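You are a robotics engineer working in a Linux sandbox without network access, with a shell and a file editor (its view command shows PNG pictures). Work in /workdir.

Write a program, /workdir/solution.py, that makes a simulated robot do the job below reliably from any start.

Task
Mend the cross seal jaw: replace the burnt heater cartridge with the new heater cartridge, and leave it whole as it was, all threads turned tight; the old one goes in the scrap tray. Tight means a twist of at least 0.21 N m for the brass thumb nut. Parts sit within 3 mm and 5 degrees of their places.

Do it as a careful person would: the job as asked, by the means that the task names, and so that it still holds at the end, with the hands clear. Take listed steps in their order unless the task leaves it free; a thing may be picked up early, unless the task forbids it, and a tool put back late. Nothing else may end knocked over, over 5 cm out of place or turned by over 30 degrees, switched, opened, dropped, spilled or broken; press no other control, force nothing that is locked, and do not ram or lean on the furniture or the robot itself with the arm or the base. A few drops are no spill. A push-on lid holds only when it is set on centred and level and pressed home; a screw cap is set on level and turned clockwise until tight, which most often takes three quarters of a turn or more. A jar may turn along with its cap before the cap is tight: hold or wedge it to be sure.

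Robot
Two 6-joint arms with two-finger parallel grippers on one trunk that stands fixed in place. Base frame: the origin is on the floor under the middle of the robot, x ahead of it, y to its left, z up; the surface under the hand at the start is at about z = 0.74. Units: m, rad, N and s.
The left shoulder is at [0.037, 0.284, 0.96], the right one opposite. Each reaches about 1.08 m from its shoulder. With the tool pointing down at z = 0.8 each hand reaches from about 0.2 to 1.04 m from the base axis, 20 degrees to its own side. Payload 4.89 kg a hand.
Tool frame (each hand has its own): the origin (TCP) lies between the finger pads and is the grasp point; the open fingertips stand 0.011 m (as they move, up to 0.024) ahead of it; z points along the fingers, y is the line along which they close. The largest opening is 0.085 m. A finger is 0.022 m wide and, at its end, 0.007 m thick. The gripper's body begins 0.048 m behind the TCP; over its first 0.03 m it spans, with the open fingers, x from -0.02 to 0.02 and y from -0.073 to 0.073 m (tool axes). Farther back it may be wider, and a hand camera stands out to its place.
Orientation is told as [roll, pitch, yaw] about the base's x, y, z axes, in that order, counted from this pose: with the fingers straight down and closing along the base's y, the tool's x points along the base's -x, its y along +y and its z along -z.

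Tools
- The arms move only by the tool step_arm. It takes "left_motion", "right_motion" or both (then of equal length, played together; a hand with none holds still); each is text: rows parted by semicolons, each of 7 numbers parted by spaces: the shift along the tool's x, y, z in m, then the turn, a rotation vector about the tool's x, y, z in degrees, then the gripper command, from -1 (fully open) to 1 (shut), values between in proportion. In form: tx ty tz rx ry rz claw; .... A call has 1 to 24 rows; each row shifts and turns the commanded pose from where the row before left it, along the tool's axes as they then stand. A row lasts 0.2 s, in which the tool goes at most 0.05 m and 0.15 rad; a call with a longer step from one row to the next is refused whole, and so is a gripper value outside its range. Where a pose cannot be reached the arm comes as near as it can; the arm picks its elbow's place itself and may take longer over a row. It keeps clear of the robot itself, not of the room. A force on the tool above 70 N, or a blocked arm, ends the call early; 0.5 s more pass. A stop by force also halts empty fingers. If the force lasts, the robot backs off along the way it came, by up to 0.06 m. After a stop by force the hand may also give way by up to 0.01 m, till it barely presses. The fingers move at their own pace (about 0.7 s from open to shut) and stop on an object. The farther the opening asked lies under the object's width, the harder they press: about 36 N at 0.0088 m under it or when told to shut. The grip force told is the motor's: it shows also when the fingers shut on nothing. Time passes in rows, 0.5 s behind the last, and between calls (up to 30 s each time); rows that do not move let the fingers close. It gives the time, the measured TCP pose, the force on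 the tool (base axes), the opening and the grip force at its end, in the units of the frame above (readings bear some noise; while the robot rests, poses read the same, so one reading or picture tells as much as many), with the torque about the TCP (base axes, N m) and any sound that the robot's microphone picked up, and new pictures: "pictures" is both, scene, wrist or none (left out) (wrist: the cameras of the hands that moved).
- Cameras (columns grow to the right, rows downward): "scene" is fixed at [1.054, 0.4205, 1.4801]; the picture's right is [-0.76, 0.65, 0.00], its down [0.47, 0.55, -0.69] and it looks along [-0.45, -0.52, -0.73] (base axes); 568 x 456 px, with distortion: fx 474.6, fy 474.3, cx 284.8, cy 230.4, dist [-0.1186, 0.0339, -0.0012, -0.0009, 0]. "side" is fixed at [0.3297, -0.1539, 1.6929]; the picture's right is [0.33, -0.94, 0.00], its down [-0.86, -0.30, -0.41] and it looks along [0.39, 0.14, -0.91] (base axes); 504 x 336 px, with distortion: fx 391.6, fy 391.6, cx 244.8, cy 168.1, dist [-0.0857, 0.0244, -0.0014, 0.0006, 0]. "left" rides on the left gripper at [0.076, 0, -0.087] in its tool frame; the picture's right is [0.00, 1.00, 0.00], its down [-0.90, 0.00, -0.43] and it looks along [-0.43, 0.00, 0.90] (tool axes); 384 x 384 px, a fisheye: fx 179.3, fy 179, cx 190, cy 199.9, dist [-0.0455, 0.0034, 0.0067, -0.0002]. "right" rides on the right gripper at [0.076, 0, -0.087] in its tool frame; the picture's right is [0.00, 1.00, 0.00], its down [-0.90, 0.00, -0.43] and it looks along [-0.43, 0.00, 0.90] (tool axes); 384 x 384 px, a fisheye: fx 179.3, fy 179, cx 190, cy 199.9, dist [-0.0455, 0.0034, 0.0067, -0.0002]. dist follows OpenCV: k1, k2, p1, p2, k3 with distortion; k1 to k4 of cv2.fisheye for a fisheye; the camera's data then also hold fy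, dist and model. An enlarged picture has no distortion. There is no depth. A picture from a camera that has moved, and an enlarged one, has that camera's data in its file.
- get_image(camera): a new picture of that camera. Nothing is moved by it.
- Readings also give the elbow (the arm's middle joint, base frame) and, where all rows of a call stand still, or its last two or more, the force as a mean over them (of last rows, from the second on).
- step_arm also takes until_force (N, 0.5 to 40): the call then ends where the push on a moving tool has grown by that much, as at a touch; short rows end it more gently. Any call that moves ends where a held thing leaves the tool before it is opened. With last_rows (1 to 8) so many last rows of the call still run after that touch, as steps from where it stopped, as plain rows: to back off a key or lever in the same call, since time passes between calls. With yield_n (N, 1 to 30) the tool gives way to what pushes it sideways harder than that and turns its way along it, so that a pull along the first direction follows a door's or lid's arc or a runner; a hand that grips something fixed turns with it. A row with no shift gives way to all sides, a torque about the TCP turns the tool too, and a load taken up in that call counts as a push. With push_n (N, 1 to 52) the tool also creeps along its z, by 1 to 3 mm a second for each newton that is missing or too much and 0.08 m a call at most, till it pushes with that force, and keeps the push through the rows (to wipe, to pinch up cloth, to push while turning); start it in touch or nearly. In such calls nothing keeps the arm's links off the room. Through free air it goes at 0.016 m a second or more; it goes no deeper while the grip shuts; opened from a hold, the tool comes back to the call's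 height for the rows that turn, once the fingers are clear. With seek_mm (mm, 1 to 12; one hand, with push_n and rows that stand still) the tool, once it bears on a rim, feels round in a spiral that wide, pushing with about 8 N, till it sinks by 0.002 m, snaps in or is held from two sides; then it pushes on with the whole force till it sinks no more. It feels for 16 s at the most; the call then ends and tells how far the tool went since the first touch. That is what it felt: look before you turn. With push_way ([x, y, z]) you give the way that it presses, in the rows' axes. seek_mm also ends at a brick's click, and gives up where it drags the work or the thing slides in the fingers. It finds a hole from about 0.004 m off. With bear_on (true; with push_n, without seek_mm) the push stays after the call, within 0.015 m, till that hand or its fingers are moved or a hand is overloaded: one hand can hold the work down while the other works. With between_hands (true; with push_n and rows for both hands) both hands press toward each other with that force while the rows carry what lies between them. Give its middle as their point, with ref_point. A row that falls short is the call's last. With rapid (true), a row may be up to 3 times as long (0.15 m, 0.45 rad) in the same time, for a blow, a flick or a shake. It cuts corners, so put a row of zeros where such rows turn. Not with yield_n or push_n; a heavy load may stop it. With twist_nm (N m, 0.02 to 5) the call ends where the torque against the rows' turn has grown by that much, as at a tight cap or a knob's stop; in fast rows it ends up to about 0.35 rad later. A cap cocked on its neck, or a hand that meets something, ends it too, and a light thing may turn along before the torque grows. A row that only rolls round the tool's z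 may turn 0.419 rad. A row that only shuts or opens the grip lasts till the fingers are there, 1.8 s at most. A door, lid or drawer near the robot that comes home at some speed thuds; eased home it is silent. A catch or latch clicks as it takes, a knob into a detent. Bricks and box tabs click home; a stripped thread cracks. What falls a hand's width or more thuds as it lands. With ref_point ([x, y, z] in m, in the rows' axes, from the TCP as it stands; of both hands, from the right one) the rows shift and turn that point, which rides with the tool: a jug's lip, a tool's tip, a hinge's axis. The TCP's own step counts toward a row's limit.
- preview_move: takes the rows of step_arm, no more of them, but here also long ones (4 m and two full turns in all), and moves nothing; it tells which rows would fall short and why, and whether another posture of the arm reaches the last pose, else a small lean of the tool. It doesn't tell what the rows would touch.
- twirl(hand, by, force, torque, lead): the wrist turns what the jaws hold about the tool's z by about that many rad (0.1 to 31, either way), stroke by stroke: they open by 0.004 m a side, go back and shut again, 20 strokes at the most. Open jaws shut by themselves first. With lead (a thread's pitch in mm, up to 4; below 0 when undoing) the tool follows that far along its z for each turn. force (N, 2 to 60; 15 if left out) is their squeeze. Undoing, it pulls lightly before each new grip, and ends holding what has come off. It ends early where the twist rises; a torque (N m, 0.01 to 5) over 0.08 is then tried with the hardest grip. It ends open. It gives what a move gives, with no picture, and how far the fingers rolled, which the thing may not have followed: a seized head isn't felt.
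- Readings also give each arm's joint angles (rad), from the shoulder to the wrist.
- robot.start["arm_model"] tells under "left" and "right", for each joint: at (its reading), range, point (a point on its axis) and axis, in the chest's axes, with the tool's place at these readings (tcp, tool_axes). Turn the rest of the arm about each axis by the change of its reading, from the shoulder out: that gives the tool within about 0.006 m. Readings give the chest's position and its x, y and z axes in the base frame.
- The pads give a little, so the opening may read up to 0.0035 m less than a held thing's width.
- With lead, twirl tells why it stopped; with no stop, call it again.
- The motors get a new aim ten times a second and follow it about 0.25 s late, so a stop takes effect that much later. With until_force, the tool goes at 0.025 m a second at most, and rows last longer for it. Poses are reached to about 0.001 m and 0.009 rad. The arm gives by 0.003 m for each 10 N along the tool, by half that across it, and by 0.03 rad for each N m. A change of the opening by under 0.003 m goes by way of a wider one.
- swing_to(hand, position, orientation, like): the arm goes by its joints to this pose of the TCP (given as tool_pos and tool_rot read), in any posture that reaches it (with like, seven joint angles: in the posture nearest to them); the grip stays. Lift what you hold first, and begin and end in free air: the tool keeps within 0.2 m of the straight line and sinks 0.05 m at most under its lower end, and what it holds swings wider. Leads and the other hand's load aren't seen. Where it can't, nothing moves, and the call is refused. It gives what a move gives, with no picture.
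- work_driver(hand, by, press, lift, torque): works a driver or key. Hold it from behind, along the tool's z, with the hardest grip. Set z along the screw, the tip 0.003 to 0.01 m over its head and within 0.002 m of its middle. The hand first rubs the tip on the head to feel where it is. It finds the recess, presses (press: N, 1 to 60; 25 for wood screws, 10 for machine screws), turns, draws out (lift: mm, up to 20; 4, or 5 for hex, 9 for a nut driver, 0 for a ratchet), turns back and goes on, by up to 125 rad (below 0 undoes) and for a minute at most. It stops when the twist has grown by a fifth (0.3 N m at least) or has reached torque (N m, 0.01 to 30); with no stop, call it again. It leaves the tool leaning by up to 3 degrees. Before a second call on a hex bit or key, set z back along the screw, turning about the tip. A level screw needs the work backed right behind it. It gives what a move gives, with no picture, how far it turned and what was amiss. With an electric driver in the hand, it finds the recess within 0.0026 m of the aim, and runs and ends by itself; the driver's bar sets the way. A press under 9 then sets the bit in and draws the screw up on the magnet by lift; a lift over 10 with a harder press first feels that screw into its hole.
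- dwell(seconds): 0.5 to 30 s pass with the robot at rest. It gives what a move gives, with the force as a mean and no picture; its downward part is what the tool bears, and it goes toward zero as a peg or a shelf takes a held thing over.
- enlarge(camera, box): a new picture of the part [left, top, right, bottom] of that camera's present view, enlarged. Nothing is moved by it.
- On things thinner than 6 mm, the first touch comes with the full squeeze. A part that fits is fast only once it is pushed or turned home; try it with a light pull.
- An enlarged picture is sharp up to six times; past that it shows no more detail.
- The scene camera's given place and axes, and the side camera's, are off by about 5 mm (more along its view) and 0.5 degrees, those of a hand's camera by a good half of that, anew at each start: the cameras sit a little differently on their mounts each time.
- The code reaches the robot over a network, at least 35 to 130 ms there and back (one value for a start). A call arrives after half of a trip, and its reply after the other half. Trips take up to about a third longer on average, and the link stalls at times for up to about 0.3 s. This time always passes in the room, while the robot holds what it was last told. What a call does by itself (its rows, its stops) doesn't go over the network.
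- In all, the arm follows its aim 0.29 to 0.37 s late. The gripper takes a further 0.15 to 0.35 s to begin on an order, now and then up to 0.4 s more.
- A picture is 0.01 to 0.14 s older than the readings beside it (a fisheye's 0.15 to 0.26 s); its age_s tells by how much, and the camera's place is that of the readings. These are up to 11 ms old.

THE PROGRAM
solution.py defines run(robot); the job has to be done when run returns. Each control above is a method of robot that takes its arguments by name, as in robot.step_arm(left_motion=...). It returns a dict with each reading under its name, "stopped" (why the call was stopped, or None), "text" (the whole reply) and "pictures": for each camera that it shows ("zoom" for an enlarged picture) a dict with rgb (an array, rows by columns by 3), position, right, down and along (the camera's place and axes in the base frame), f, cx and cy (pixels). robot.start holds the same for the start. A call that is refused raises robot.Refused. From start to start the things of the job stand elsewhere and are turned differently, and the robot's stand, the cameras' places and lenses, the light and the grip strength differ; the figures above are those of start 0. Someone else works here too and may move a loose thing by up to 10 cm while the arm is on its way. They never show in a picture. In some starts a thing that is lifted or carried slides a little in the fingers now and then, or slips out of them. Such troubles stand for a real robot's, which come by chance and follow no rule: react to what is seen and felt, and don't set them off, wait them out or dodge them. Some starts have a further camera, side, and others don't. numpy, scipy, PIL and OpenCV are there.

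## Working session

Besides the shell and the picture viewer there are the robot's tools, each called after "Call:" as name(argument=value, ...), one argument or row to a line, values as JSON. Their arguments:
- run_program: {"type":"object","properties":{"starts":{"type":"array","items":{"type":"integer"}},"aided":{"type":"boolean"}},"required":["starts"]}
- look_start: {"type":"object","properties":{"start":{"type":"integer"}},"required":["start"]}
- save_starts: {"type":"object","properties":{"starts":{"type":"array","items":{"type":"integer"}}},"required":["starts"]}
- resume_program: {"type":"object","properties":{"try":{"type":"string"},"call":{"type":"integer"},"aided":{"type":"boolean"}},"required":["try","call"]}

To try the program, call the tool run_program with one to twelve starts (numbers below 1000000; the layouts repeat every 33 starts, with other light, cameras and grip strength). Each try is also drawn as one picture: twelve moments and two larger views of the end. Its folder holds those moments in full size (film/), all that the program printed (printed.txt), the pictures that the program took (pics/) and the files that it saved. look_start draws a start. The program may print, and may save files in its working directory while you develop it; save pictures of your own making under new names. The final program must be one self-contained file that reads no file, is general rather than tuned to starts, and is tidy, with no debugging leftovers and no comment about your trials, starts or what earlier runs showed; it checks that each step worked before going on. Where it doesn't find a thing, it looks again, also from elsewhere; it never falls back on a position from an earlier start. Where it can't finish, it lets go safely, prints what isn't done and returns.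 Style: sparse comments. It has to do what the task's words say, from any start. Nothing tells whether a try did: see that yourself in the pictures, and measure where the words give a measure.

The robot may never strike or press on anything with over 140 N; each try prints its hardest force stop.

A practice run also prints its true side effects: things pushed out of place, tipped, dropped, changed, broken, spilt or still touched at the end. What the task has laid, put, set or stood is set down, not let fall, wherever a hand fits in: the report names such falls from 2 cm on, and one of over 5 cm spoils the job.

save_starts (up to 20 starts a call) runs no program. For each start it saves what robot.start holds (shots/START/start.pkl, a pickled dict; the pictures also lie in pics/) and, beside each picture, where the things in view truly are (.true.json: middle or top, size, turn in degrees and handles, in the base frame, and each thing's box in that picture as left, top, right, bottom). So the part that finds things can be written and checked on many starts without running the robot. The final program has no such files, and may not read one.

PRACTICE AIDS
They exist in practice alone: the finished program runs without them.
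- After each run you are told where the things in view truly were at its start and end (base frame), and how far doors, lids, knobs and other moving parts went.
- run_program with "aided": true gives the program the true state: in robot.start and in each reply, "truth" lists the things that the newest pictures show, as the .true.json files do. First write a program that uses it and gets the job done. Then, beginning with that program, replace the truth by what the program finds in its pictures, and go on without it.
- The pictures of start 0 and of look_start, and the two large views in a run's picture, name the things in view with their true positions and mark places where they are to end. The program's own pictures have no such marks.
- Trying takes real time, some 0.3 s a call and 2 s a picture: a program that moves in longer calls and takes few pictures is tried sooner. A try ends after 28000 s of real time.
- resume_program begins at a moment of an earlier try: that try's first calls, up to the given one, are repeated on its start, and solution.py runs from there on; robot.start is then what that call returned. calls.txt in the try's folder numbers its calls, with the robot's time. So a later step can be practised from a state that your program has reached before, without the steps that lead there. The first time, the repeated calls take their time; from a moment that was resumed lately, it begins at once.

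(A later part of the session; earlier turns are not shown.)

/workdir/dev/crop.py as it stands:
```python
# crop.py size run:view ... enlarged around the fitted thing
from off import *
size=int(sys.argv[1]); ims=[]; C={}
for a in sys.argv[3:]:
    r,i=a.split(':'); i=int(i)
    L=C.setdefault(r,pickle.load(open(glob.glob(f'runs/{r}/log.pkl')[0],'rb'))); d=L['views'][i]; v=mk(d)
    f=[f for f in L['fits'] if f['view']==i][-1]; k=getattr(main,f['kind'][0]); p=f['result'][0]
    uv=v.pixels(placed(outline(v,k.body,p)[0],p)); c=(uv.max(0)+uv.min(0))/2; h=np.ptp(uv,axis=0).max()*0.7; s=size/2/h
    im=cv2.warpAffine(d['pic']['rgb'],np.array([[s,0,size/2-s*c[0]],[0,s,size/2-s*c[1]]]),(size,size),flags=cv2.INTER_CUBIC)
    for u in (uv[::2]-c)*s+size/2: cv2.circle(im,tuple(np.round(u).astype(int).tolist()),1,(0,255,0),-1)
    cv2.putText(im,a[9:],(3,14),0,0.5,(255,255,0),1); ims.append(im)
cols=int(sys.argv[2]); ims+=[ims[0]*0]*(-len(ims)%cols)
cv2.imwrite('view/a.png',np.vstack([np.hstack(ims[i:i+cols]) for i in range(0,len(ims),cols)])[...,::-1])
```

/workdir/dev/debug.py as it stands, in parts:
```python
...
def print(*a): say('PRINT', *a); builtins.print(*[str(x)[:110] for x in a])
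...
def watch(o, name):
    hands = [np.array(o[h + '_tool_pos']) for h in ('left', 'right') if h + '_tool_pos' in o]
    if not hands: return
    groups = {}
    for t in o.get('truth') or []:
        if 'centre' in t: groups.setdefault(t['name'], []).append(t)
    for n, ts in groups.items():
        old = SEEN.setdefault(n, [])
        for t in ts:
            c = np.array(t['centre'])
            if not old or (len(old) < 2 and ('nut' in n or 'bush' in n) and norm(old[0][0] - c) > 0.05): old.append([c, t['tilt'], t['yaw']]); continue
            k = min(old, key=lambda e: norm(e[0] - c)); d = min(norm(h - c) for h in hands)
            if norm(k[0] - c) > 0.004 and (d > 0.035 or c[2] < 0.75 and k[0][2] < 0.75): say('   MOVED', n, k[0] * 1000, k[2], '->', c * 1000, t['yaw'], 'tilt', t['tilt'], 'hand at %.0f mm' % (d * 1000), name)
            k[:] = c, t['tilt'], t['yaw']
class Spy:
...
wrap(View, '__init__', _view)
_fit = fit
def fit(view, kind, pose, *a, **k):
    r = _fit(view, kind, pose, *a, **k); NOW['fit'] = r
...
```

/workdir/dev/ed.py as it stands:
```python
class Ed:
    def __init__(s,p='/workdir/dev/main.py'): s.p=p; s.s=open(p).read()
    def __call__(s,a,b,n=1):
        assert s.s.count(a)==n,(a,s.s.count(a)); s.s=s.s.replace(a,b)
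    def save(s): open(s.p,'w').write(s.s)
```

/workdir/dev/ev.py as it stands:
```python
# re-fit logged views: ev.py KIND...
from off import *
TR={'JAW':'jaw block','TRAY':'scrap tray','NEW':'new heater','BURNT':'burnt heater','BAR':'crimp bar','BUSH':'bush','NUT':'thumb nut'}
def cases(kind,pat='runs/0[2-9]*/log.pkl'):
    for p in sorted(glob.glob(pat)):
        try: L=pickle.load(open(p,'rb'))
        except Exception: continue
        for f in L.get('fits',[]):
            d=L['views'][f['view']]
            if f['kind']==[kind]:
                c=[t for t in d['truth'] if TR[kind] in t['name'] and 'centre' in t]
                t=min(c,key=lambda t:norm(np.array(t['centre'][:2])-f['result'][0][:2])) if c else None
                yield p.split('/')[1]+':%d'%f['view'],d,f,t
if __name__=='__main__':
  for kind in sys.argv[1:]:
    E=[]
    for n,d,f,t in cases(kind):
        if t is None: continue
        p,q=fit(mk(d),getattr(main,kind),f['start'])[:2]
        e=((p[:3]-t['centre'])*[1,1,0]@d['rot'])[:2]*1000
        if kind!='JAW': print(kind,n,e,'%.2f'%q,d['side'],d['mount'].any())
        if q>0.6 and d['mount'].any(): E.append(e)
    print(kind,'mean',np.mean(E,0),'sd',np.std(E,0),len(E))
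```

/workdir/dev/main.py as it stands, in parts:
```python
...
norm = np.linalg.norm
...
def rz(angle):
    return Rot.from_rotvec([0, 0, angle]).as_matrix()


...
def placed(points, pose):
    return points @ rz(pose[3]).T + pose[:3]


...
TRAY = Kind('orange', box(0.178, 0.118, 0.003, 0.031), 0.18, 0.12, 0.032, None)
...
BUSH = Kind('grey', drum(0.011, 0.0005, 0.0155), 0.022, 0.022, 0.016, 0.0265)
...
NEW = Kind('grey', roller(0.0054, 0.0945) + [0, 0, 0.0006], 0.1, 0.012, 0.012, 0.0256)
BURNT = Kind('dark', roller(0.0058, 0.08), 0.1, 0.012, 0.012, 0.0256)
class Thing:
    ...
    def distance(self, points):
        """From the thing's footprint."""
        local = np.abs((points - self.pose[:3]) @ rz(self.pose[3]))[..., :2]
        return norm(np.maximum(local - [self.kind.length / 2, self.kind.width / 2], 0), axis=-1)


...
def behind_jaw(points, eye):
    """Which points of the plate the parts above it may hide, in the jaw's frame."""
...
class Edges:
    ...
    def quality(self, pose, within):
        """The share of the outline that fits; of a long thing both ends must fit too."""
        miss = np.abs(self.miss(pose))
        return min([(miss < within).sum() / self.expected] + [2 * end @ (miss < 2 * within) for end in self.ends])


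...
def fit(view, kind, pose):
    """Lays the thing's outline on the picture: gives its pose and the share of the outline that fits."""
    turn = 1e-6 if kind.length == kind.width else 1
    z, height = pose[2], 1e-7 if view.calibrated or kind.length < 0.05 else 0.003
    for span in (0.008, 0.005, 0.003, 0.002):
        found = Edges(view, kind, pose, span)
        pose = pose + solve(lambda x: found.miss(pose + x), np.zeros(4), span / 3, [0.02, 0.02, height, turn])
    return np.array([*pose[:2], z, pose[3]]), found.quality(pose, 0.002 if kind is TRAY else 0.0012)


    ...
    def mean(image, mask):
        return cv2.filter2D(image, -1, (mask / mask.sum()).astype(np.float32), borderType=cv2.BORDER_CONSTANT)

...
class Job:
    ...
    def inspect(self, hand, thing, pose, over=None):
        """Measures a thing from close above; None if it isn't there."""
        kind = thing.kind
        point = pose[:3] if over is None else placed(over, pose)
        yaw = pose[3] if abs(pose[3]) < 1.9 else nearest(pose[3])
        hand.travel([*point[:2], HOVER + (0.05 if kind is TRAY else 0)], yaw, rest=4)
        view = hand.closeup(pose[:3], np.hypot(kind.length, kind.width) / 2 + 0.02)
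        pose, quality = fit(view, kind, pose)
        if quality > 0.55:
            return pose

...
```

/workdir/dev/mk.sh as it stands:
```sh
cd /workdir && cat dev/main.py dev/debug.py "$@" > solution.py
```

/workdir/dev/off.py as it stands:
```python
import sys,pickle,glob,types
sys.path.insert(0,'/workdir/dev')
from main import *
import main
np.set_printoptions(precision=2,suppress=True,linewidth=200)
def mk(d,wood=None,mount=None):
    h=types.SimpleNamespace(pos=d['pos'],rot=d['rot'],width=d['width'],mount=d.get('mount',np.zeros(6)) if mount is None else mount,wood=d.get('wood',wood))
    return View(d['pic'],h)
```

```bash
cd /workdir; python3 dev/ev.py NEW BURNT | awk '{print}' | sort -k6 | awk '{q=$(NF-2); if (q+0<0.85 || /mean/) print}' | grep -v 1011 | head -70; python3 dev/crop.py 400 3 026_start994:13 026_start994:20 026_start994:57
```

```text
BURNT mean nan sd nan 0
NEW 023_start110:22 [ 4.53 -8.07] 0.00 left True
NEW 026_start999:15 [ 449.33 -948.85] 0.00 left True
NEW 026_start999:19 [-1.58 -0.7 ] 0.00 left True
NEW 026_start999:22 [ -66.78 -182.62] 0.00 left True
BURNT 020_start0:18 [ 31.38 -56.13] 0.00 right False
BURNT 026_start994:26 [-369.94  -22.  ] 0.00 right False
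BURNT 026_start994:33 [  71.45 -237.09] 0.00 right False
BURNT 026_start994:51 [  72.95 -234.77] 0.00 right False
BURNT 026_start994:49 [  55.76 -235.71] 0.18 right False
NEW 026_start999:28 [-253.38 -159.2 ] 0.30 left True
NEW 026_start994:76 [-0.88  0.9 ] 0.61 left True
NEW 026_start993:12 [-0.34  1.2 ] 0.74 left True
NEW 026_start993:26 [-0.55  0.8 ] 0.76 left True
NEW 024_start35:10 [-1.04  1.2 ] 0.83 left True
NEW mean [-1.08  0.43] sd [0.55 0.45] 87
NEW 023_start110:23 [ 9.21 -0.4 ] 0.00 left True
NEW 023_start110:21 [ 0.46 -0.1 ] 0.82 left True
NEW 023_start0:22 [0.52 0.32] 0.66 left True
NEW 026_start1003:12 [-0.95 -4.56] 0.00 left True
NEW 026_start1003:14 [-0.3   0.54] 0.78 left True
NEW 026_start1003:15 [-0.13  0.43] 0.76 left True
NEW 026_start1003:25 [-0.25  0.88] 0.76 left True
NEW 026_start1014:23 [-0.74  0.35] 0.64 left True
NEW 026_start993:22 [-0.25  1.09] 0.78 left True
NEW 026_start993:23 [64.59 48.34] 0.00 left True
NEW 026_start993:25 [-0.57  1.09] 0.81 left True
NEW 026_start994:13 [-1.02  1.05] 0.61 left True
NEW 026_start997:12 [-0.68  0.28] 0.68 left True
NEW 026_start999:13 [-308.92 -580.37] 0.44 left True
NEW 026_start999:16 [505.97 -45.28] 0.00 left True
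NEW 026_start999:18 [-352.66 -452.11] 0.00 left True
NEW 026_start999:21 [-474.91  -26.91] 0.00 left True
NEW 026_start999:24 [-378.41 -542.34] 0.20 left True
NEW 026_start999:25 [-470.83 -405.72] 0.00 left True
NEW 026_start999:27 [-294.66   83.63] 0.20 left True
NEW 026_start999:30 [-536.5  -451.08] 0.25 left True
NEW 026_start999:31 [-200.64 -163.65] 0.00 left True
BURNT 020_start0:20 [0.19 0.43] 0.81 right False
BURNT 020_start0:21 [0.29 0.51] 0.76 right False
BURNT 020_start0:22 [0.32 0.62] 0.80 right False
BURNT 020_start0:23 [0.54 0.38] 0.78 right False
BURNT 020_start0:24 [0.42 0.37] 0.81 right False
BURNT 020_start0:25 [0.47 0.27] 0.79 right False
BURNT 026_start994:23 [-27.03 263.95] 0.00 right False
BURNT 026_start994:25 [-297.28  -57.83] 0.00 right False
BURNT 026_start994:28 [-182.72  104.52] 0.22 right False
BURNT 026_start994:30 [-284.86 -144.72] 0.22 right False
BURNT 026_start994:31 [384.46 261.82] 0.18 right False
BURNT 026_start994:35 [462.3  261.02] 0.00 right False
BURNT 026_start994:41 [-17.95 269.98] 0.18 right False
BURNT 026_start994:43 [-289.64  -58.13] 0.00 right False
BURNT 026_start994:44 [-368.93  -64.83] 0.00 right False
BURNT 026_start994:46 [-175.95  102.28] 0.32 right False
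BURNT 026_start994:48 [-287.3 -145.2] 0.22 right False
BURNT 026_start994:53 [398.55 262.56] 0.00 right False
BURNT 026_start994:54 [459.32 262.54] 0.00 right False
BURNT 026_start994:60 [-166.29  121.45] 0.00 right False
BURNT 026_start994:62 [-285.71  -49.58] 0.18 right False
BURNT 026_start994:63 [-374.43  -16.08] 0.00 right False
BURNT 026_start994:65 [-375.45   66.08] 0.00 right False
BURNT 026_start994:67 [-286.35 -139.27] 0.22 right False
BURNT 026_start994:68 [-380.06 -256.47] 0.00 right False
BURNT 026_start999:43 [-36.04  -1.12] 0.00 right False
numpy/_core/fromnumeric.py:3860: RuntimeWarning: Mean of empty slice.
  return _methods._mean(a, axis=axis, dtype=dtype,
numpy/_core/_methods.py:144: RuntimeWarning: invalid value encountered in scalar divide
  ret = ret.dtype.type(ret / rcount)
numpy/_core/_methods.py:222: RuntimeWarning: Degrees of freedom <= 0 for slice
  ret = _var(a, axis=axis, dtype=dtype, out=out, ddof=ddof,
numpy/_core/_methods.py:180: RuntimeWarning: invalid value encountered in divide
  arrmean = um.true_divide(arrmean, div, out=arrmean,
numpy/_core/_methods.py:214: RuntimeWarning: invalid value encountered in scalar divide
  ret = ret.dtype.type(ret / rcount)
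```

View /workdir/view/a.png

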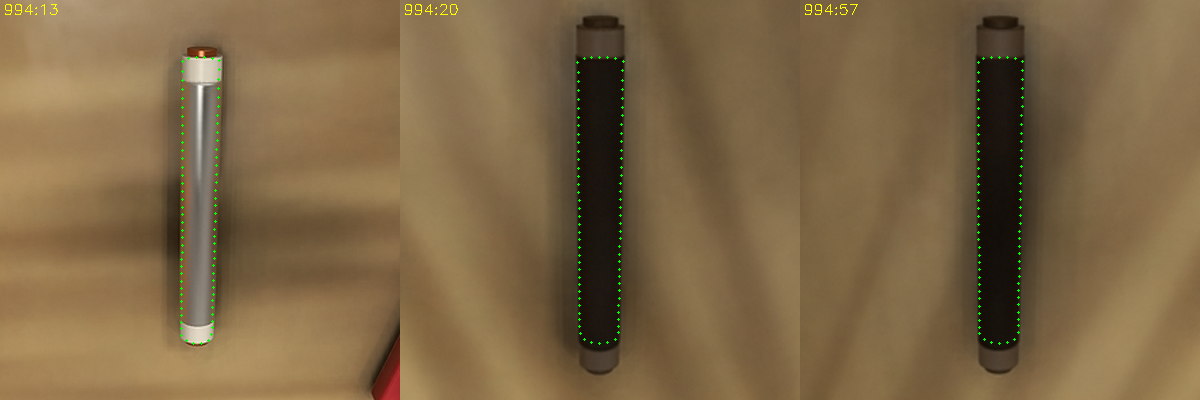

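```bash
cd /workdir; python3 dev/crop.py 300 4 026_start999:19 026_start1003:12 026_start1014:23 026_start997:12; grep "new cartridge" runs/026_start999/log.txt | grep see | cut -c1-150 | head -20;  grep "new cartridge" runs/026_start1003/log.txt | grep see | cut -c1-150
```

```text
  58.0  see v13 new cartridge (0.414 -0.072 -90) q 0.25 moved 8.1 err [-308.9 -580.4] -61.1 tilt 0 REJECTED
  66.8  see v15 new cartridge (0.420 -0.547 123) q 0.00 moved 54.8 err [ 449.3 -948.9] -27.8 tilt 0 REJECTED
  75.8  see v16 new cartridge (0.364 0.357 0) q 0.00 moved 14.1 err [506.  -45.3] 29.0 tilt 0 REJECTED
  87.5  see v18 new cartridge (0.419 0.047 -89) q 0.00 moved 3.3 err [-352.7 -452.1] -61.0 tilt 0 REJECTED
  96.4  see v19 new cartridge (0.871 0.400 -30) q 0.00 moved 3.4 err [-1.6 -0.7] -1.9 tilt 0 REJECTED
 106.6  see v21 new cartridge (0.944 -0.069 -93) q 0.00 moved 11.3 err [-474.9  -26.9] -64.3 tilt 0 REJECTED
 112.0  see v22 new cartridge (0.761 0.240 -50) q 0.00 moved 4.6 err [ -66.8 -182.6] -21.9 tilt 0 REJECTED
 124.6  see v24 new cartridge (0.419 -0.083 -89) q 0.00 moved 4.0 err [-378.4 -542.3] -60.2 tilt 0 REJECTED
 128.9  see v25 new cartridge (0.420 -0.027 -89) q 0.00 moved 4.5 err [-470.8 -405.7] -60.7 tilt 0 REJECTED
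 142.6  see v27 new cartridge (0.955 0.107 -93) q 0.00 moved 1.6 err [-294.7   83.6] -64.4 tilt 0 REJECTED
 147.0  see v28 new cartridge (0.827 0.105 -63) q 0.30 moved 3.4 err [-253.4 -159.2] -34.8 tilt 0 REJECTED
 159.2  see v30 new cartridge (0.420 -0.136 -89) q 0.25 moved 10.8 err [-536.5 -451.1] -60.4 tilt 0 REJECTED
 165.4  see v31 new cartridge (0.828 0.145 -70) q 0.00 moved 9.4 err [-200.6 -163.6] -41.7 tilt 0 REJECTED
  56.5  see v12 new cartridge (0.861 0.225 -57) q 0.00 moved 5.4 err [-1.  -4.6] 12.0 tilt 0 REJECTED
  67.3  see v14 new cartridge (0.866 0.228 -68) q 0.78 moved 3.2 err [-0.3  0.5] 0.7 tilt 0 
  69.3  see v15 new cartridge (0.865 0.228 -68) q 0.76 moved 0.2 err [-0.1  0.4] 0.8 tilt 0 
 448.1  see v25 new cartridge (0.866 0.228 -68) q 0.76 moved 0.5 err [-0.3  0.9] 0.7 tilt 0 
```

View /workdir/view/a.png

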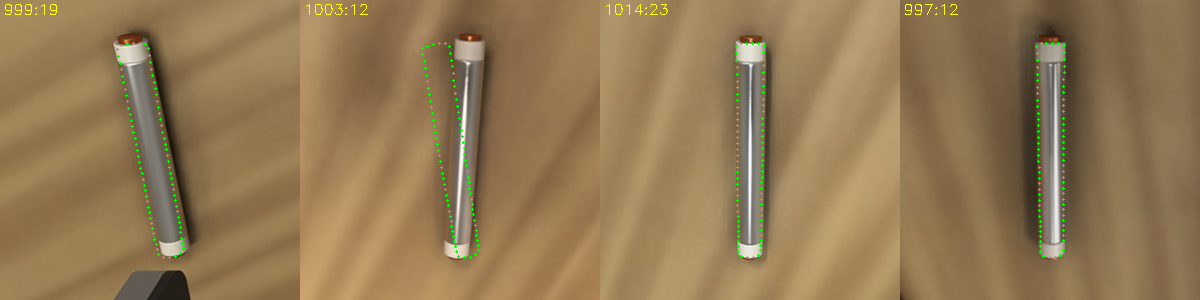

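```bash
cd /workdir/dev; cat > /tmp/e2.py <<'E'
from ed import Ed
rep=Ed()
rep('''found.quality(pose, 0.002 if kind is TRAY else 0.0012)
''','''found.quality(pose, 0.002 if kind in (TRAY, NEW) else 0.0012)


def best_fit(view, kind, pose):
    best = fit(view, kind, pose)
    for x, y, turn in np.vstack([np.zeros(3), np.eye(3), -np.eye(3), [[0, 0, 2], [0, 0, -2]]]):
        if best[1] < 0.9:
            start = best[0] if best[1] > 0.3 else pose
            start = np.r_[placed(np.array([x, y, 0]) * 0.005, start), start[3] + 0.1 * turn * (kind.length > kind.width)]
            best = max(best, fit(view, kind, start), key=lambda result: result[1])
    return best
'''.replace('kind in (TRAY, NEW)','kind is TRAY or kind is NEW'))
rep('''        pose, quality = fit(view, kind, pose)
''','''        pose, quality = best_fit(view, kind, pose)
''')
rep.save()
rep=Ed('/workdir/dev/debug.py')
rep('''_fit = fit
def fit(view''','''_fit = best_fit
def best_fit(view''')
rep('''        k[:] = c, t['tilt'], t['yaw']''','''        k[:] = c, t['tilt'], t['yaw']''') if False else None
rep('''            if norm(k[0] - c) > 0.004 and (''','''            if len(old) == 1 and norm(k[0] - c) > 0.004 and (''')
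rep.save()
E
PYTHONPATH=. python3 /tmp/e2.py; cd ..; cat > dev/ev2.py <<'E'
from ev import *
import time
for kind in sys.argv[1:]:
    T,F,E=[],[],[]; t0=time.time(); n0=0
    for n,d,f,t in cases(kind):
        if t is None or '1011' in n and int(n.split(':')[1])>30: continue
        p,q=best_fit(mk(d),getattr(main,kind),f['start']); n0+=1
        e=((p[:3]-t['centre'])*[1,1,0]@d['rot'])[:2]*1000; e0=norm(f['start'][:2]-t['centre'][:2])*1000
        if e0<15:
            T.append(q); E.append(e)
            if q<0.75 or norm(e)>2.6 and d['mount'].any(): print('  true',kind,n,e,'%.2f'%q,'start %.0f'%e0,d['side'],t['tilt'])
        else:
            F.append(q)
            if q>0.4: print('  false',kind,n,e,'%.2f'%q,'start %.0f'%e0)
    print(kind,'true',len(T),np.percentile(T,[0,5,50]),'false',len(F),max(F,default=0),'err',np.mean(E,0),np.std(E,0),'%.2fs'%((time.time()-t0)/n0))
E
python3 dev/ev2.py NEW BURNT NUT BUSH BAR TRAY JAW
```

```text
  true NEW 023_start110:23 [ 9.21 -0.4 ] 0.00 start 9 left 4
  false NEW 026_start999:13 [-308.73 -580.3 ] 0.47 start 665
  true NEW 026_start999:19 [-1.58 -0.7 ] 0.00 start 3 left 0
  false NEW 026_start999:28 [-253.39 -156.11] 0.62 start 301
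NEW true 42 [0.   0.85 1.  ] false 14 0.61875 err [-0.45  0.35] [1.64 0.7 ] 0.32s
  false BURNT 026_start994:46 [-175.42   98.53] 0.41 start 194
BURNT true 30 [0.76 0.79 1.  ] false 25 0.4108527131782946 err [0.56 0.02] [2.41 1.13] 0.46s
NUT true 28 [0.99 0.99 1.  ] false 6 0.3625 err [0.22 0.19] [0.52 0.36] 0.22s
  true BUSH 025_start35:29 [ 0.13 -0.2 ] 0.74 start 1 left 0
  true BUSH 026_start1005:29 [ 0.32 -0.15] 0.62 start 1 left 0
  true BUSH 026_start991:29 [ 0.06 -0.49] 0.68 start 0 left 0
BUSH true 28 [0.62 0.7  0.93] false 1 0.0 err [0.14 0.16] [0.45 0.45] 0.39s
BAR true 19 [0.89 0.9  0.95] false 0 0 err [-0.11 -0.05] [0.44 0.43] 0.14s
  true TRAY 024_start35:23 [ 0.84 -1.12] 0.70 start 9 left 0
TRAY true 46 [0.7  0.86 0.91] false 3 0.3625 err [ 0.95 -0.3 ] [1.53 1.61] 0.39s
JAW true 230 [0.91 0.94 0.98] false 0 0 err [ 0.14 -0.27] [0.76 0.71] 0.10s
```

```bash
cd /workdir/dev; cat > /tmp/e3.py <<'E'
from ed import Ed
rep=Ed()
rep('''0.002 if kind is TRAY or kind is NEW else 0.0012)''','''kind.blur)''')
rep('''# body is the convex shape seen in that colour; grip is the TCP's height over the underside
Kind = namedtuple('Kind', 'colour body length width height grip')''','''# body is the convex shape seen in that colour, to within blur; grip is the TCP's height over the underside
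Kind = namedtuple('Kind', 'colour body length width height grip blur', defaults=[0.0012])''')
rep('''0.18, 0.12, 0.032, None)''','''0.18, 0.12, 0.032, None, 0.002)''')
rep('''0.022, 0.022, 0.016, 0.0265)''','''0.022, 0.022, 0.016, 0.0265, 0.0016)''')
rep('''0.1, 0.012, 0.012, 0.0256)
BURNT''','''0.1, 0.012, 0.012, 0.0256, 0.002)
BURNT''')
rep('''        if quality > 0.55:
            return pose
''','''        if quality > 0.62 and not (thing in self.parts and self.jaw.distance(pose[:3]) == 0):
            return pose
''')
rep.save()
E
PYTHONPATH=. python3 /tmp/e3.py; cd ..; python3 dev/ev2.py BUSH; python3 dev/crop.py 300 4 026_start1005:29 026_start991:29 025_start35:29 024_start35:23
```

```text
  true BUSH 026_start1005:29 [ 0.32 -0.15] 0.64 start 1 left 0
  true BUSH 026_start991:29 [ 0.06 -0.49] 0.69 start 0 left 0
BUSH true 28 [0.64 0.72 0.94] false 1 0.0 err [0.14 0.16] [0.45 0.45] 0.34s
```

View /workdir/view/a.png

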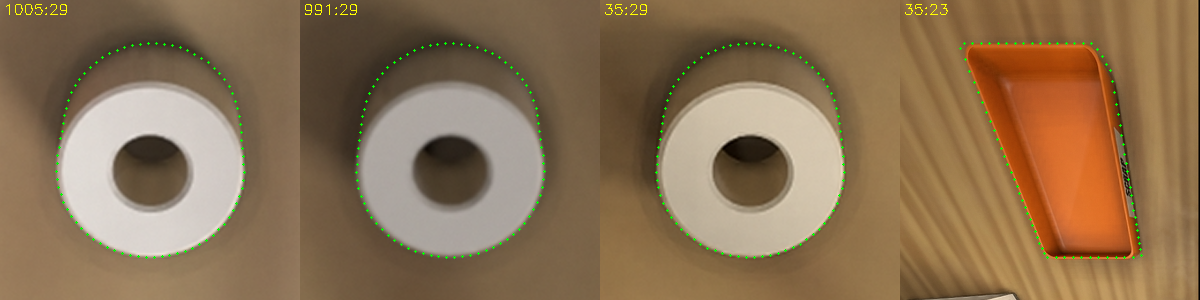

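```bash
cd /workdir/dev; cat > /tmp/e4.py <<'E'
from ed import Ed
rep=Ed()
rep('''            seen &= ~behind_jaw(points, (view.eye - pose[:3]) @ rz(pose[3]))
''','''            seen &= ~behind_jaw(points, (view.eye - pose[:3]) @ rz(pose[3]))
        if kind is BUSH:
            seen &= points[:, 2] > 0.015  # its glossy wall mirrors the table
''')
rep('''0.022, 0.022, 0.016, 0.0265, 0.0016)''','''0.022, 0.022, 0.016, 0.0265)''')
rep.save()
E
PYTHONPATH=. python3 /tmp/e4.py; cd ..; python3 dev/ev2.py BUSH; sh dev/mk.sh
```

```text
BUSH true 28 [1. 1. 1.] false 1 0.0 err [0.18 0.15] [0.47 0.44] 0.18s
```

Call:
run_program(
  starts=[996,998,1000,1004,1007,1008,1010,1012,1013,999,1011,1014],
  aided=true,
)

```text
start 996: the program ran to its end; ended at 880 s after 513 calls; force stops 0; side effects: none; picture: runs/028_start996/film.png
truly, at the start (base frame, m): spare jaw block middle [0.765, 0.068, 0.78], turned -111.0 degrees; new heater cartridge middle [0.847, 0.354, 0.746], turned 88.0 degrees; ribbed crimp bar middle [0.765, 0.068, 0.784], turned -111.0 degrees; ceramic bush middle [0.789, 0.131, 0.798], turned -111.0 degrees; ceramic bush middle [0.741, 0.004, 0.798], turned -111.0 degrees; brass thumb nut middle [0.789, 0.131, 0.814], turned -111.0 degrees; brass thumb nut middle [0.741, 0.004, 0.814], turned -111.0 degrees; scrap tray top [0.745, -0.2, 0.744], turned -90.0 degrees; scrap tray middle [0.745, -0.2, 0.756], turned -90.0 degrees
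truly, at the end (base frame, m): spare jaw block middle [0.765, 0.068, 0.78], turned -111.0 degrees; new heater cartridge middle [0.765, 0.068, 0.779], turned 69.0 degrees; ribbed crimp bar middle [0.765, 0.069, 0.784], turned -111.0 degrees; ceramic bush middle [0.789, 0.132, 0.798], turned -110.0 degrees; ceramic bush middle [0.741, 0.004, 0.798], turned -110.0 degrees; brass thumb nut middle [0.79, 0.131, 0.814], turned 73.0 degrees; brass thumb nut middle [0.741, 0.004, 0.814], turned 75.0 degrees; burnt heater cartridge middle [0.745, -0.199, 0.75], turned -90.0 degrees; scrap tray top [0.745, -0.2, 0.744], turned -90.0 degrees; scrap tray middle [0.745, -0.2, 0.756], turned -90.0 degrees
Done: the new cartridge is in, both nuts are tight, the burnt one is in the scrap tray.

start 998: the program ran to its end; ended at 815 s after 490 calls; force stops 0; side effects: none; picture: runs/028_start998/film.png
truly, at the start (base frame, m): spare jaw block middle [0.633, 0.138, 0.78], turned -74.0 degrees; new heater cartridge middle [0.761, 0.178, 0.746], turned -93.0 degrees; ribbed crimp bar middle [0.633, 0.138, 0.784], turned -74.0 degrees; ceramic bush middle [0.614, 0.203, 0.798], turned -74.0 degrees; ceramic bush middle [0.651, 0.072, 0.798], turned -74.0 degrees; brass thumb nut middle [0.614, 0.203, 0.814], turned -74.0 degrees; brass thumb nut middle [0.651, 0.072, 0.814], turned -74.0 degrees; scrap tray top [0.745, -0.2, 0.744], turned -90.0 degrees; scrap tray middle [0.745, -0.2, 0.756], turned -90.0 degrees
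truly, at the end (base frame, m): spare jaw block middle [0.632, 0.138, 0.78], turned -74.0 degrees; new heater cartridge middle [0.633, 0.137, 0.779], turned 106.0 degrees; ribbed crimp bar middle [0.633, 0.138, 0.784], turned -74.0 degrees; ceramic bush middle [0.614, 0.203, 0.798], turned -74.0 degrees; ceramic bush middle [0.65, 0.073, 0.798], turned -75.0 degrees; brass thumb nut middle [0.614, 0.203, 0.814], turned 114.0 degrees; brass thumb nut middle [0.651, 0.072, 0.814], turned 106.0 degrees; burnt heater cartridge middle [0.749, -0.202, 0.75], turned 89.0 degrees; scrap tray top [0.745, -0.2, 0.744], turned -90.0 degrees; scrap tray middle [0.745, -0.2, 0.756], turned -90.0 degrees
Done: the new cartridge is in, both nuts are tight, the burnt one is in the scrap tray.

start 1000: the program ran to its end; ended at 849 s after 475 calls; force stops 0; side effects: none; picture: runs/028_start1000/film.png
truly, at the start (base frame, m): spare jaw block middle [0.711, 0.092, 0.78], turned -96.0 degrees; new heater cartridge middle [0.832, 0.206, 0.746], turned 44.0 degrees; ribbed crimp bar middle [0.711, 0.092, 0.784], turned -96.0 degrees; ceramic bush middle [0.718, 0.159, 0.798], turned -96.0 degrees; ceramic bush middle [0.704, 0.024, 0.798], turned -96.0 degrees; brass thumb nut middle [0.718, 0.159, 0.814], turned -96.0 degrees; brass thumb nut middle [0.704, 0.024, 0.814], turned -96.0 degrees; scrap tray top [0.845, -0.2, 0.744], turned -90.0 degrees; scrap tray middle [0.845, -0.2, 0.756], turned -90.0 degrees
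truly, at the end (base frame, m): spare jaw block middle [0.711, 0.092, 0.78], turned -96.0 degrees; new heater cartridge middle [0.711, 0.091, 0.779], turned 84.0 degrees; ribbed crimp bar middle [0.71, 0.091, 0.784], turned -96.0 degrees; ceramic bush middle [0.718, 0.159, 0.798], turned -96.0 degrees; ceramic bush middle [0.705, 0.024, 0.798], turned -96.0 degrees; brass thumb nut middle [0.718, 0.159, 0.814], turned 87.0 degrees; brass thumb nut middle [0.704, 0.024, 0.814], turned 88.0 degrees; burnt heater cartridge middle [0.847, -0.199, 0.75], turned 90.0 degrees; scrap tray top [0.845, -0.2, 0.744], turned -90.0 degrees
Done: the new cartridge is in, both nuts are tight, the burnt one is in the scrap tray.

start 1004: the program ran to its end; ended at 962 s after 541 calls; force stops 0; side effects: none; picture: runs/028_start1004/film.png
truly, at the start (base frame, m): spare jaw block middle [0.854, 0.064, 0.78], turned -90.0 degrees; new heater cartridge middle [0.77, 0.116, 0.746], turned -87.0 degrees; ribbed crimp bar middle [0.854, 0.064, 0.784], turned -90.0 degrees; ceramic bush middle [0.854, 0.132, 0.798], turned -90.0 degrees; ceramic bush middle [0.855, -0.004, 0.798], turned -90.0 degrees; brass thumb nut middle [0.854, 0.132, 0.814], turned -90.0 degrees; brass thumb nut middle [0.855, -0.004, 0.814], turned -90.0 degrees; scrap tray top [0.845, -0.2, 0.744], turned -90.0 degrees; scrap tray middle [0.845, -0.2, 0.756], turned -90.0 degrees
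truly, at the end (base frame, m): spare jaw block middle [0.854, 0.074, 0.78], turned -90.0 degrees; new heater cartridge middle [0.853, 0.073, 0.779], turned -90.0 degrees; ribbed crimp bar middle [0.854, 0.073, 0.784], turned -90.0 degrees; ceramic bush middle [0.855, 0.142, 0.798], turned -91.0 degrees; ceramic bush middle [0.853, 0.006, 0.798], turned -90.0 degrees; brass thumb nut middle [0.854, 0.142, 0.814], turned 94.0 degrees; brass thumb nut middle [0.853, 0.006, 0.814], turned 95.0 degrees; burnt heater cartridge middle [0.846, -0.201, 0.75], turned -90.0 degrees; scrap tray top [0.845, -0.2, 0.744], turned -90.0 degrees
the new cartridge does not sit right; trying again
Done: the new cartridge is in, both nuts are tight, the burnt one is in the scrap tray.

start 1007: the program ran to its end; ended at 850 s after 472 calls; force stops 0; side effects: none; picture: runs/028_start1007/film.png
truly, at the start (base frame, m): spare jaw block middle [0.78, 0.026, 0.78], turned -91.0 degrees; new heater cartridge middle [0.934, 0.238, 0.746], turned -141.0 degrees; ribbed crimp bar middle [0.78, 0.026, 0.784], turned -91.0 degrees; ceramic bush middle [0.781, 0.094, 0.798], turned -91.0 degrees; ceramic bush middle [0.779, -0.042, 0.798], turned -91.0 degrees; brass thumb nut middle [0.781, 0.094, 0.814], turned -91.0 degrees; brass thumb nut middle [0.779, -0.042, 0.814], turned -91.0 degrees; scrap tray top [0.895, -0.25, 0.744], turned -90.0 degrees; scrap tray middle [0.895, -0.25, 0.756], turned -90.0 degrees
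truly, at the end (base frame, m): spare jaw block middle [0.78, 0.026, 0.78], turned -91.0 degrees; new heater cartridge middle [0.78, 0.026, 0.779], turned -91.0 degrees; ribbed crimp bar middle [0.78, 0.026, 0.784], turned -91.0 degrees; ceramic bush middle [0.78, 0.094, 0.798], turned -103.0 degrees; ceramic bush middle [0.779, -0.042, 0.798], turned -79.0 degrees; brass thumb nut middle [0.781, 0.094, 0.814], turned 90.0 degrees; brass thumb nut middle [0.779, -0.042, 0.814], turned 102.0 degrees; burnt heater cartridge middle [0.892, -0.25, 0.75], turned 90.0 degrees; scrap tray top [0.894, -0.25, 0.744], turned -90.0 degrees
Done: the new cartridge is in, both nuts are tight, the burnt one is in the scrap tray.

start 1008: the program ran to its end; ended at 848 s after 493 calls; force stops 0; side effects: none; picture: runs/028_start1008/film.png
truly, at the start (base frame, m): spare jaw block middle [0.705, 0.037, 0.78], turned -127.0 degrees; new heater cartridge middle [0.772, 0.215, 0.746], turned 7.0 degrees; ribbed crimp bar middle [0.705, 0.037, 0.784], turned -127.0 degrees; ceramic bush middle [0.746, 0.092, 0.798], turned -127.0 degrees; ceramic bush middle [0.665, -0.017, 0.798], turned -127.0 degrees; brass thumb nut middle [0.746, 0.092, 0.814], turned -127.0 degrees; brass thumb nut middle [0.665, -0.017, 0.814], turned -127.0 degrees; scrap tray top [0.745, -0.25, 0.744], turned -90.0 degrees; scrap tray middle [0.745, -0.25, 0.756], turned -90.0 degrees
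truly, at the end (base frame, m): spare jaw block middle [0.705, 0.038, 0.78], turned -127.0 degrees; new heater cartridge middle [0.704, 0.036, 0.778], turned 53.0 degrees; ribbed crimp bar middle [0.706, 0.037, 0.784], turned -127.0 degrees; ceramic bush middle [0.747, 0.091, 0.798], turned -143.0 degrees; ceramic bush middle [0.664, -0.016, 0.798], turned -127.0 degrees; brass thumb nut middle [0.746, 0.092, 0.814], turned 26.0 degrees; brass thumb nut middle [0.664, -0.017, 0.814], turned 50.0 degrees; burnt heater cartridge middle [0.745, -0.251, 0.75], turned -90.0 degrees; scrap tray top [0.745, -0.25, 0.744], turned -90.0 degrees; scrap tray middle [0.745, -0.25, 0.756], turned -90.0 degrees
Done: the new cartridge is in, both nuts are tight, the burnt one is in the scrap tray.

start 1010: the program ran to its end; ended at 880 s after 529 calls; force stops 0; side effects: none; picture: runs/028_start1010/film.png
truly, at the start (base frame, m): spare jaw block middle [0.741, 0.053, 0.78], turned -140.0 degrees; new heater cartridge middle [0.646, 0.212, 0.746], turned -1.0 degrees; ribbed crimp bar middle [0.741, 0.053, 0.784], turned -140.0 degrees; ceramic bush middle [0.792, 0.097, 0.798], turned -140.0 degrees; ceramic bush middle [0.689, 0.009, 0.798], turned -140.0 degrees; brass thumb nut middle [0.792, 0.097, 0.814], turned -140.0 degrees; brass thumb nut middle [0.689, 0.009, 0.814], turned -140.0 degrees; scrap tray top [0.718, -0.17, 0.744], turned 11.0 degrees; scrap tray middle [0.718, -0.17, 0.756], turned 11.0 degrees
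truly, at the end (base frame, m): spare jaw block middle [0.74, 0.053, 0.78], turned -140.0 degrees; new heater cartridge middle [0.741, 0.053, 0.779], turned 40.0 degrees; ribbed crimp bar middle [0.741, 0.054, 0.784], turned -140.0 degrees; ceramic bush middle [0.793, 0.098, 0.798], turned -140.0 degrees; ceramic bush middle [0.688, 0.009, 0.798], turned -159.0 degrees; brass thumb nut middle [0.792, 0.097, 0.814], turned 50.0 degrees; brass thumb nut middle [0.689, 0.009, 0.814], turned 45.0 degrees; burnt heater cartridge middle [0.716, -0.171, 0.75], turned -169.0 degrees; scrap tray top [0.718, -0.17, 0.744], turned 11.0 degrees; scrap tray middle [0.718, -0.17, 0.756], turned 11.0 degrees
the fingers met something on the way to the crimp bar; trying again
Done: the new cartridge is in, both nuts are tight, the burnt one is in the scrap tray.

start 1012: the program ran to its end; ended at 902 s after 512 calls; force stops 0; side effects: none; picture: runs/028_start1012/film.png
truly, at the start (base frame, m): spare jaw block middle [0.824, 0.068, 0.78], turned -65.0 degrees; new heater cartridge middle [0.848, 0.308, 0.746], turned 61.0 degrees; ribbed crimp bar middle [0.824, 0.068, 0.784], turned -65.0 degrees; ceramic bush middle [0.795, 0.13, 0.798], turned -65.0 degrees; ceramic bush middle [0.853, 0.007, 0.798], turned -65.0 degrees; brass thumb nut middle [0.795, 0.13, 0.814], turned -65.0 degrees; brass thumb nut middle [0.853, 0.007, 0.814], turned -65.0 degrees; scrap tray top [0.845, -0.2, 0.744], turned -90.0 degrees; scrap tray middle [0.845, -0.2, 0.756], turned -90.0 degrees
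truly, at the end (base frame, m): spare jaw block middle [0.824, 0.068, 0.78], turned -65.0 degrees; new heater cartridge middle [0.823, 0.07, 0.779], turned -65.0 degrees; ribbed crimp bar middle [0.823, 0.068, 0.784], turned -65.0 degrees; ceramic bush middle [0.795, 0.13, 0.798], turned -44.0 degrees; ceramic bush middle [0.852, 0.007, 0.798], turned -65.0 degrees; brass thumb nut middle [0.795, 0.13, 0.814], turned 121.0 degrees; brass thumb nut middle [0.852, 0.007, 0.814], turned 116.0 degrees; burnt heater cartridge middle [0.847, -0.2, 0.75], turned 90.0 degrees; scrap tray top [0.845, -0.2, 0.744], turned -90.0 degrees
the burnt cartridge slipped out of the fingers; trying again
Done: the new cartridge is in, both nuts are tight, the burnt one is in the scrap tray.

start 1013: the program ran to its end; ended at 870 s after 503 calls; force stops 0; side effects: none; picture: runs/028_start1013/film.png
truly, at the start (base frame, m): spare jaw block middle [0.728, 0.046, 0.78], turned -112.0 degrees; new heater cartridge middle [0.69, 0.255, 0.746], turned -131.0 degrees; ribbed crimp bar middle [0.728, 0.046, 0.784], turned -112.0 degrees; ceramic bush middle [0.754, 0.109, 0.798], turned -112.0 degrees; ceramic bush middle [0.703, -0.017, 0.798], turned -112.0 degrees; brass thumb nut middle [0.754, 0.109, 0.814], turned -112.0 degrees; brass thumb nut middle [0.703, -0.017, 0.814], turned -112.0 degrees; scrap tray top [0.745, -0.2, 0.744], turned -90.0 degrees; scrap tray middle [0.745, -0.2, 0.756], turned -90.0 degrees
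truly, at the end (base frame, m): spare jaw block middle [0.728, 0.046, 0.78], turned -112.0 degrees; new heater cartridge middle [0.727, 0.045, 0.779], turned -112.0 degrees; ribbed crimp bar middle [0.728, 0.046, 0.784], turned -112.0 degrees; ceramic bush middle [0.754, 0.109, 0.798], turned -112.0 degrees; ceramic bush middle [0.702, -0.018, 0.798], turned -98.0 degrees; brass thumb nut middle [0.754, 0.109, 0.814], turned 80.0 degrees; brass thumb nut middle [0.703, -0.017, 0.814], turned 72.0 degrees; burnt heater cartridge middle [0.746, -0.203, 0.75], turned -90.0 degrees; scrap tray top [0.745, -0.2, 0.744], turned -90.0 degrees; scrap tray middle [0.745, -0.2, 0.756], turned -90.0 degrees
the fingers missed the new cartridge; trying again
the thumb nut slipped out of the fingers; trying again
Done: the new cartridge is in, both nuts are tight, the burnt one is in the scrap tray.

start 999: the program ran to its end; ended at 864 s after 501 calls; force stops 0; side effects: none; picture: runs/028_start999/film.png
truly, at the start (base frame, m): spare jaw block middle [0.808, 0.164, 0.78], turned -76.0 degrees; new heater cartridge middle [0.87, 0.401, 0.746], turned -29.0 degrees; ribbed crimp bar middle [0.808, 0.164, 0.784], turned -76.0 degrees; ceramic bush middle [0.791, 0.23, 0.798], turned -76.0 degrees; ceramic bush middle [0.824, 0.098, 0.798], turned -76.0 degrees; brass thumb nut middle [0.791, 0.23, 0.814], turned -76.0 degrees; brass thumb nut middle [0.824, 0.098, 0.814], turned -76.0 degrees; scrap tray top [0.845, -0.2, 0.744], turned -90.0 degrees; scrap tray middle [0.845, -0.2, 0.756], turned -90.0 degrees
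truly, at the end (base frame, m): spare jaw block middle [0.807, 0.164, 0.78], turned -76.0 degrees; new heater cartridge middle [0.807, 0.164, 0.779], turned -76.0 degrees; ribbed crimp bar middle [0.807, 0.164, 0.784], turned -76.0 degrees; ceramic bush middle [0.791, 0.229, 0.798], turned -77.0 degrees; ceramic bush middle [0.824, 0.097, 0.798], turned -75.0 degrees; brass thumb nut middle [0.791, 0.23, 0.814], turned 111.0 degrees; brass thumb nut middle [0.824, 0.098, 0.814], turned 111.0 degrees; burnt heater cartridge middle [0.841, -0.201, 0.75], turned 90.0 degrees; scrap tray top [0.842, -0.2, 0.744], turned -90.0 degrees
Done: the new cartridge is in, both nuts are tight, the burnt one is in the scrap tray.

start 1011: the program ran to its end; ended at 877 s after 517 calls; force stops 0; side effects: none; picture: runs/028_start1011/film.png
truly, at the start (base frame, m): spare jaw block middle [0.664, 0.045, 0.78], turned -51.0 degrees; new heater cartridge middle [0.911, 0.105, 0.746], turned 137.0 degrees; ribbed crimp bar middle [0.664, 0.045, 0.784], turned -51.0 degrees; ceramic bush middle [0.621, 0.098, 0.798], turned -51.0 degrees; ceramic bush middle [0.707, -0.007, 0.798], turned -51.0 degrees; brass thumb nut middle [0.621, 0.098, 0.814], turned -51.0 degrees; brass thumb nut middle [0.707, -0.007, 0.814], turned -51.0 degrees; scrap tray top [0.845, -0.2, 0.744], turned -90.0 degrees; scrap tray middle [0.845, -0.2, 0.756], turned -90.0 degrees
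truly, at the end (base frame, m): spare jaw block middle [0.664, 0.045, 0.78], turned -51.0 degrees; new heater cartridge middle [0.664, 0.045, 0.779], turned 128.0 degrees; ribbed crimp bar middle [0.664, 0.046, 0.784], turned -51.0 degrees; ceramic bush middle [0.621, 0.099, 0.798], turned -51.0 degrees; ceramic bush middle [0.706, -0.008, 0.798], turned -100.0 degrees; brass thumb nut middle [0.621, 0.098, 0.814], turned 136.0 degrees; brass thumb nut middle [0.707, -0.007, 0.814], turned 131.0 degrees; burnt heater cartridge middle [0.848, -0.198, 0.75], turned 90.0 degrees; scrap tray top [0.845, -0.2, 0.744], turned -90.0 degrees
the fingers missed the ceramic bush; trying again
Done: the new cartridge is in, both nuts are tight, the burnt one is in the scrap tray.

start 1014: the program ran to its end; ended at 935 s after 544 calls; force stops 0; side effects: jaw burnt was dropped, not set down; picture: runs/028_start1014/film.png
truly, at the start (base frame, m): spare jaw block middle [0.86, 0.137, 0.78], turned -12.0 degrees; new heater cartridge middle [0.644, 0.33, 0.746], turned 110.0 degrees; ribbed crimp bar middle [0.86, 0.137, 0.784], turned -12.0 degrees; ceramic bush middle [0.793, 0.151, 0.798], turned -12.0 degrees; ceramic bush middle [0.926, 0.123, 0.798], turned -12.0 degrees; brass thumb nut middle [0.793, 0.151, 0.814], turned -12.0 degrees; brass thumb nut middle [0.926, 0.123, 0.814], turned -12.0 degrees; scrap tray top [0.845, -0.2, 0.744], turned -90.0 degrees; scrap tray middle [0.845, -0.2, 0.756], turned -90.0 degrees
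truly, at the end (base frame, m): spare jaw block middle [0.848, 0.142, 0.78], turned -12.0 degrees; new heater cartridge middle [0.848, 0.142, 0.779], turned 168.0 degrees; ribbed crimp bar middle [0.848, 0.141, 0.784], turned -12.0 degrees; ceramic bush middle [0.781, 0.157, 0.798], turned -24.0 degrees; ceramic bush middle [0.915, 0.128, 0.798], turned -12.0 degrees; brass thumb nut middle [0.782, 0.156, 0.814], turned 175.0 degrees; brass thumb nut middle [0.915, 0.128, 0.814], turned 170.0 degrees; burnt heater cartridge middle [0.838, -0.201, 0.751], turned 90.0 degrees; scrap tray top [0.837, -0.2, 0.744], turned -90.0 degrees
the burnt cartridge slipped out of the fingers; trying again
Done: the new cartridge is in, both nuts are tight, the burnt one is in the scrap tray.
```

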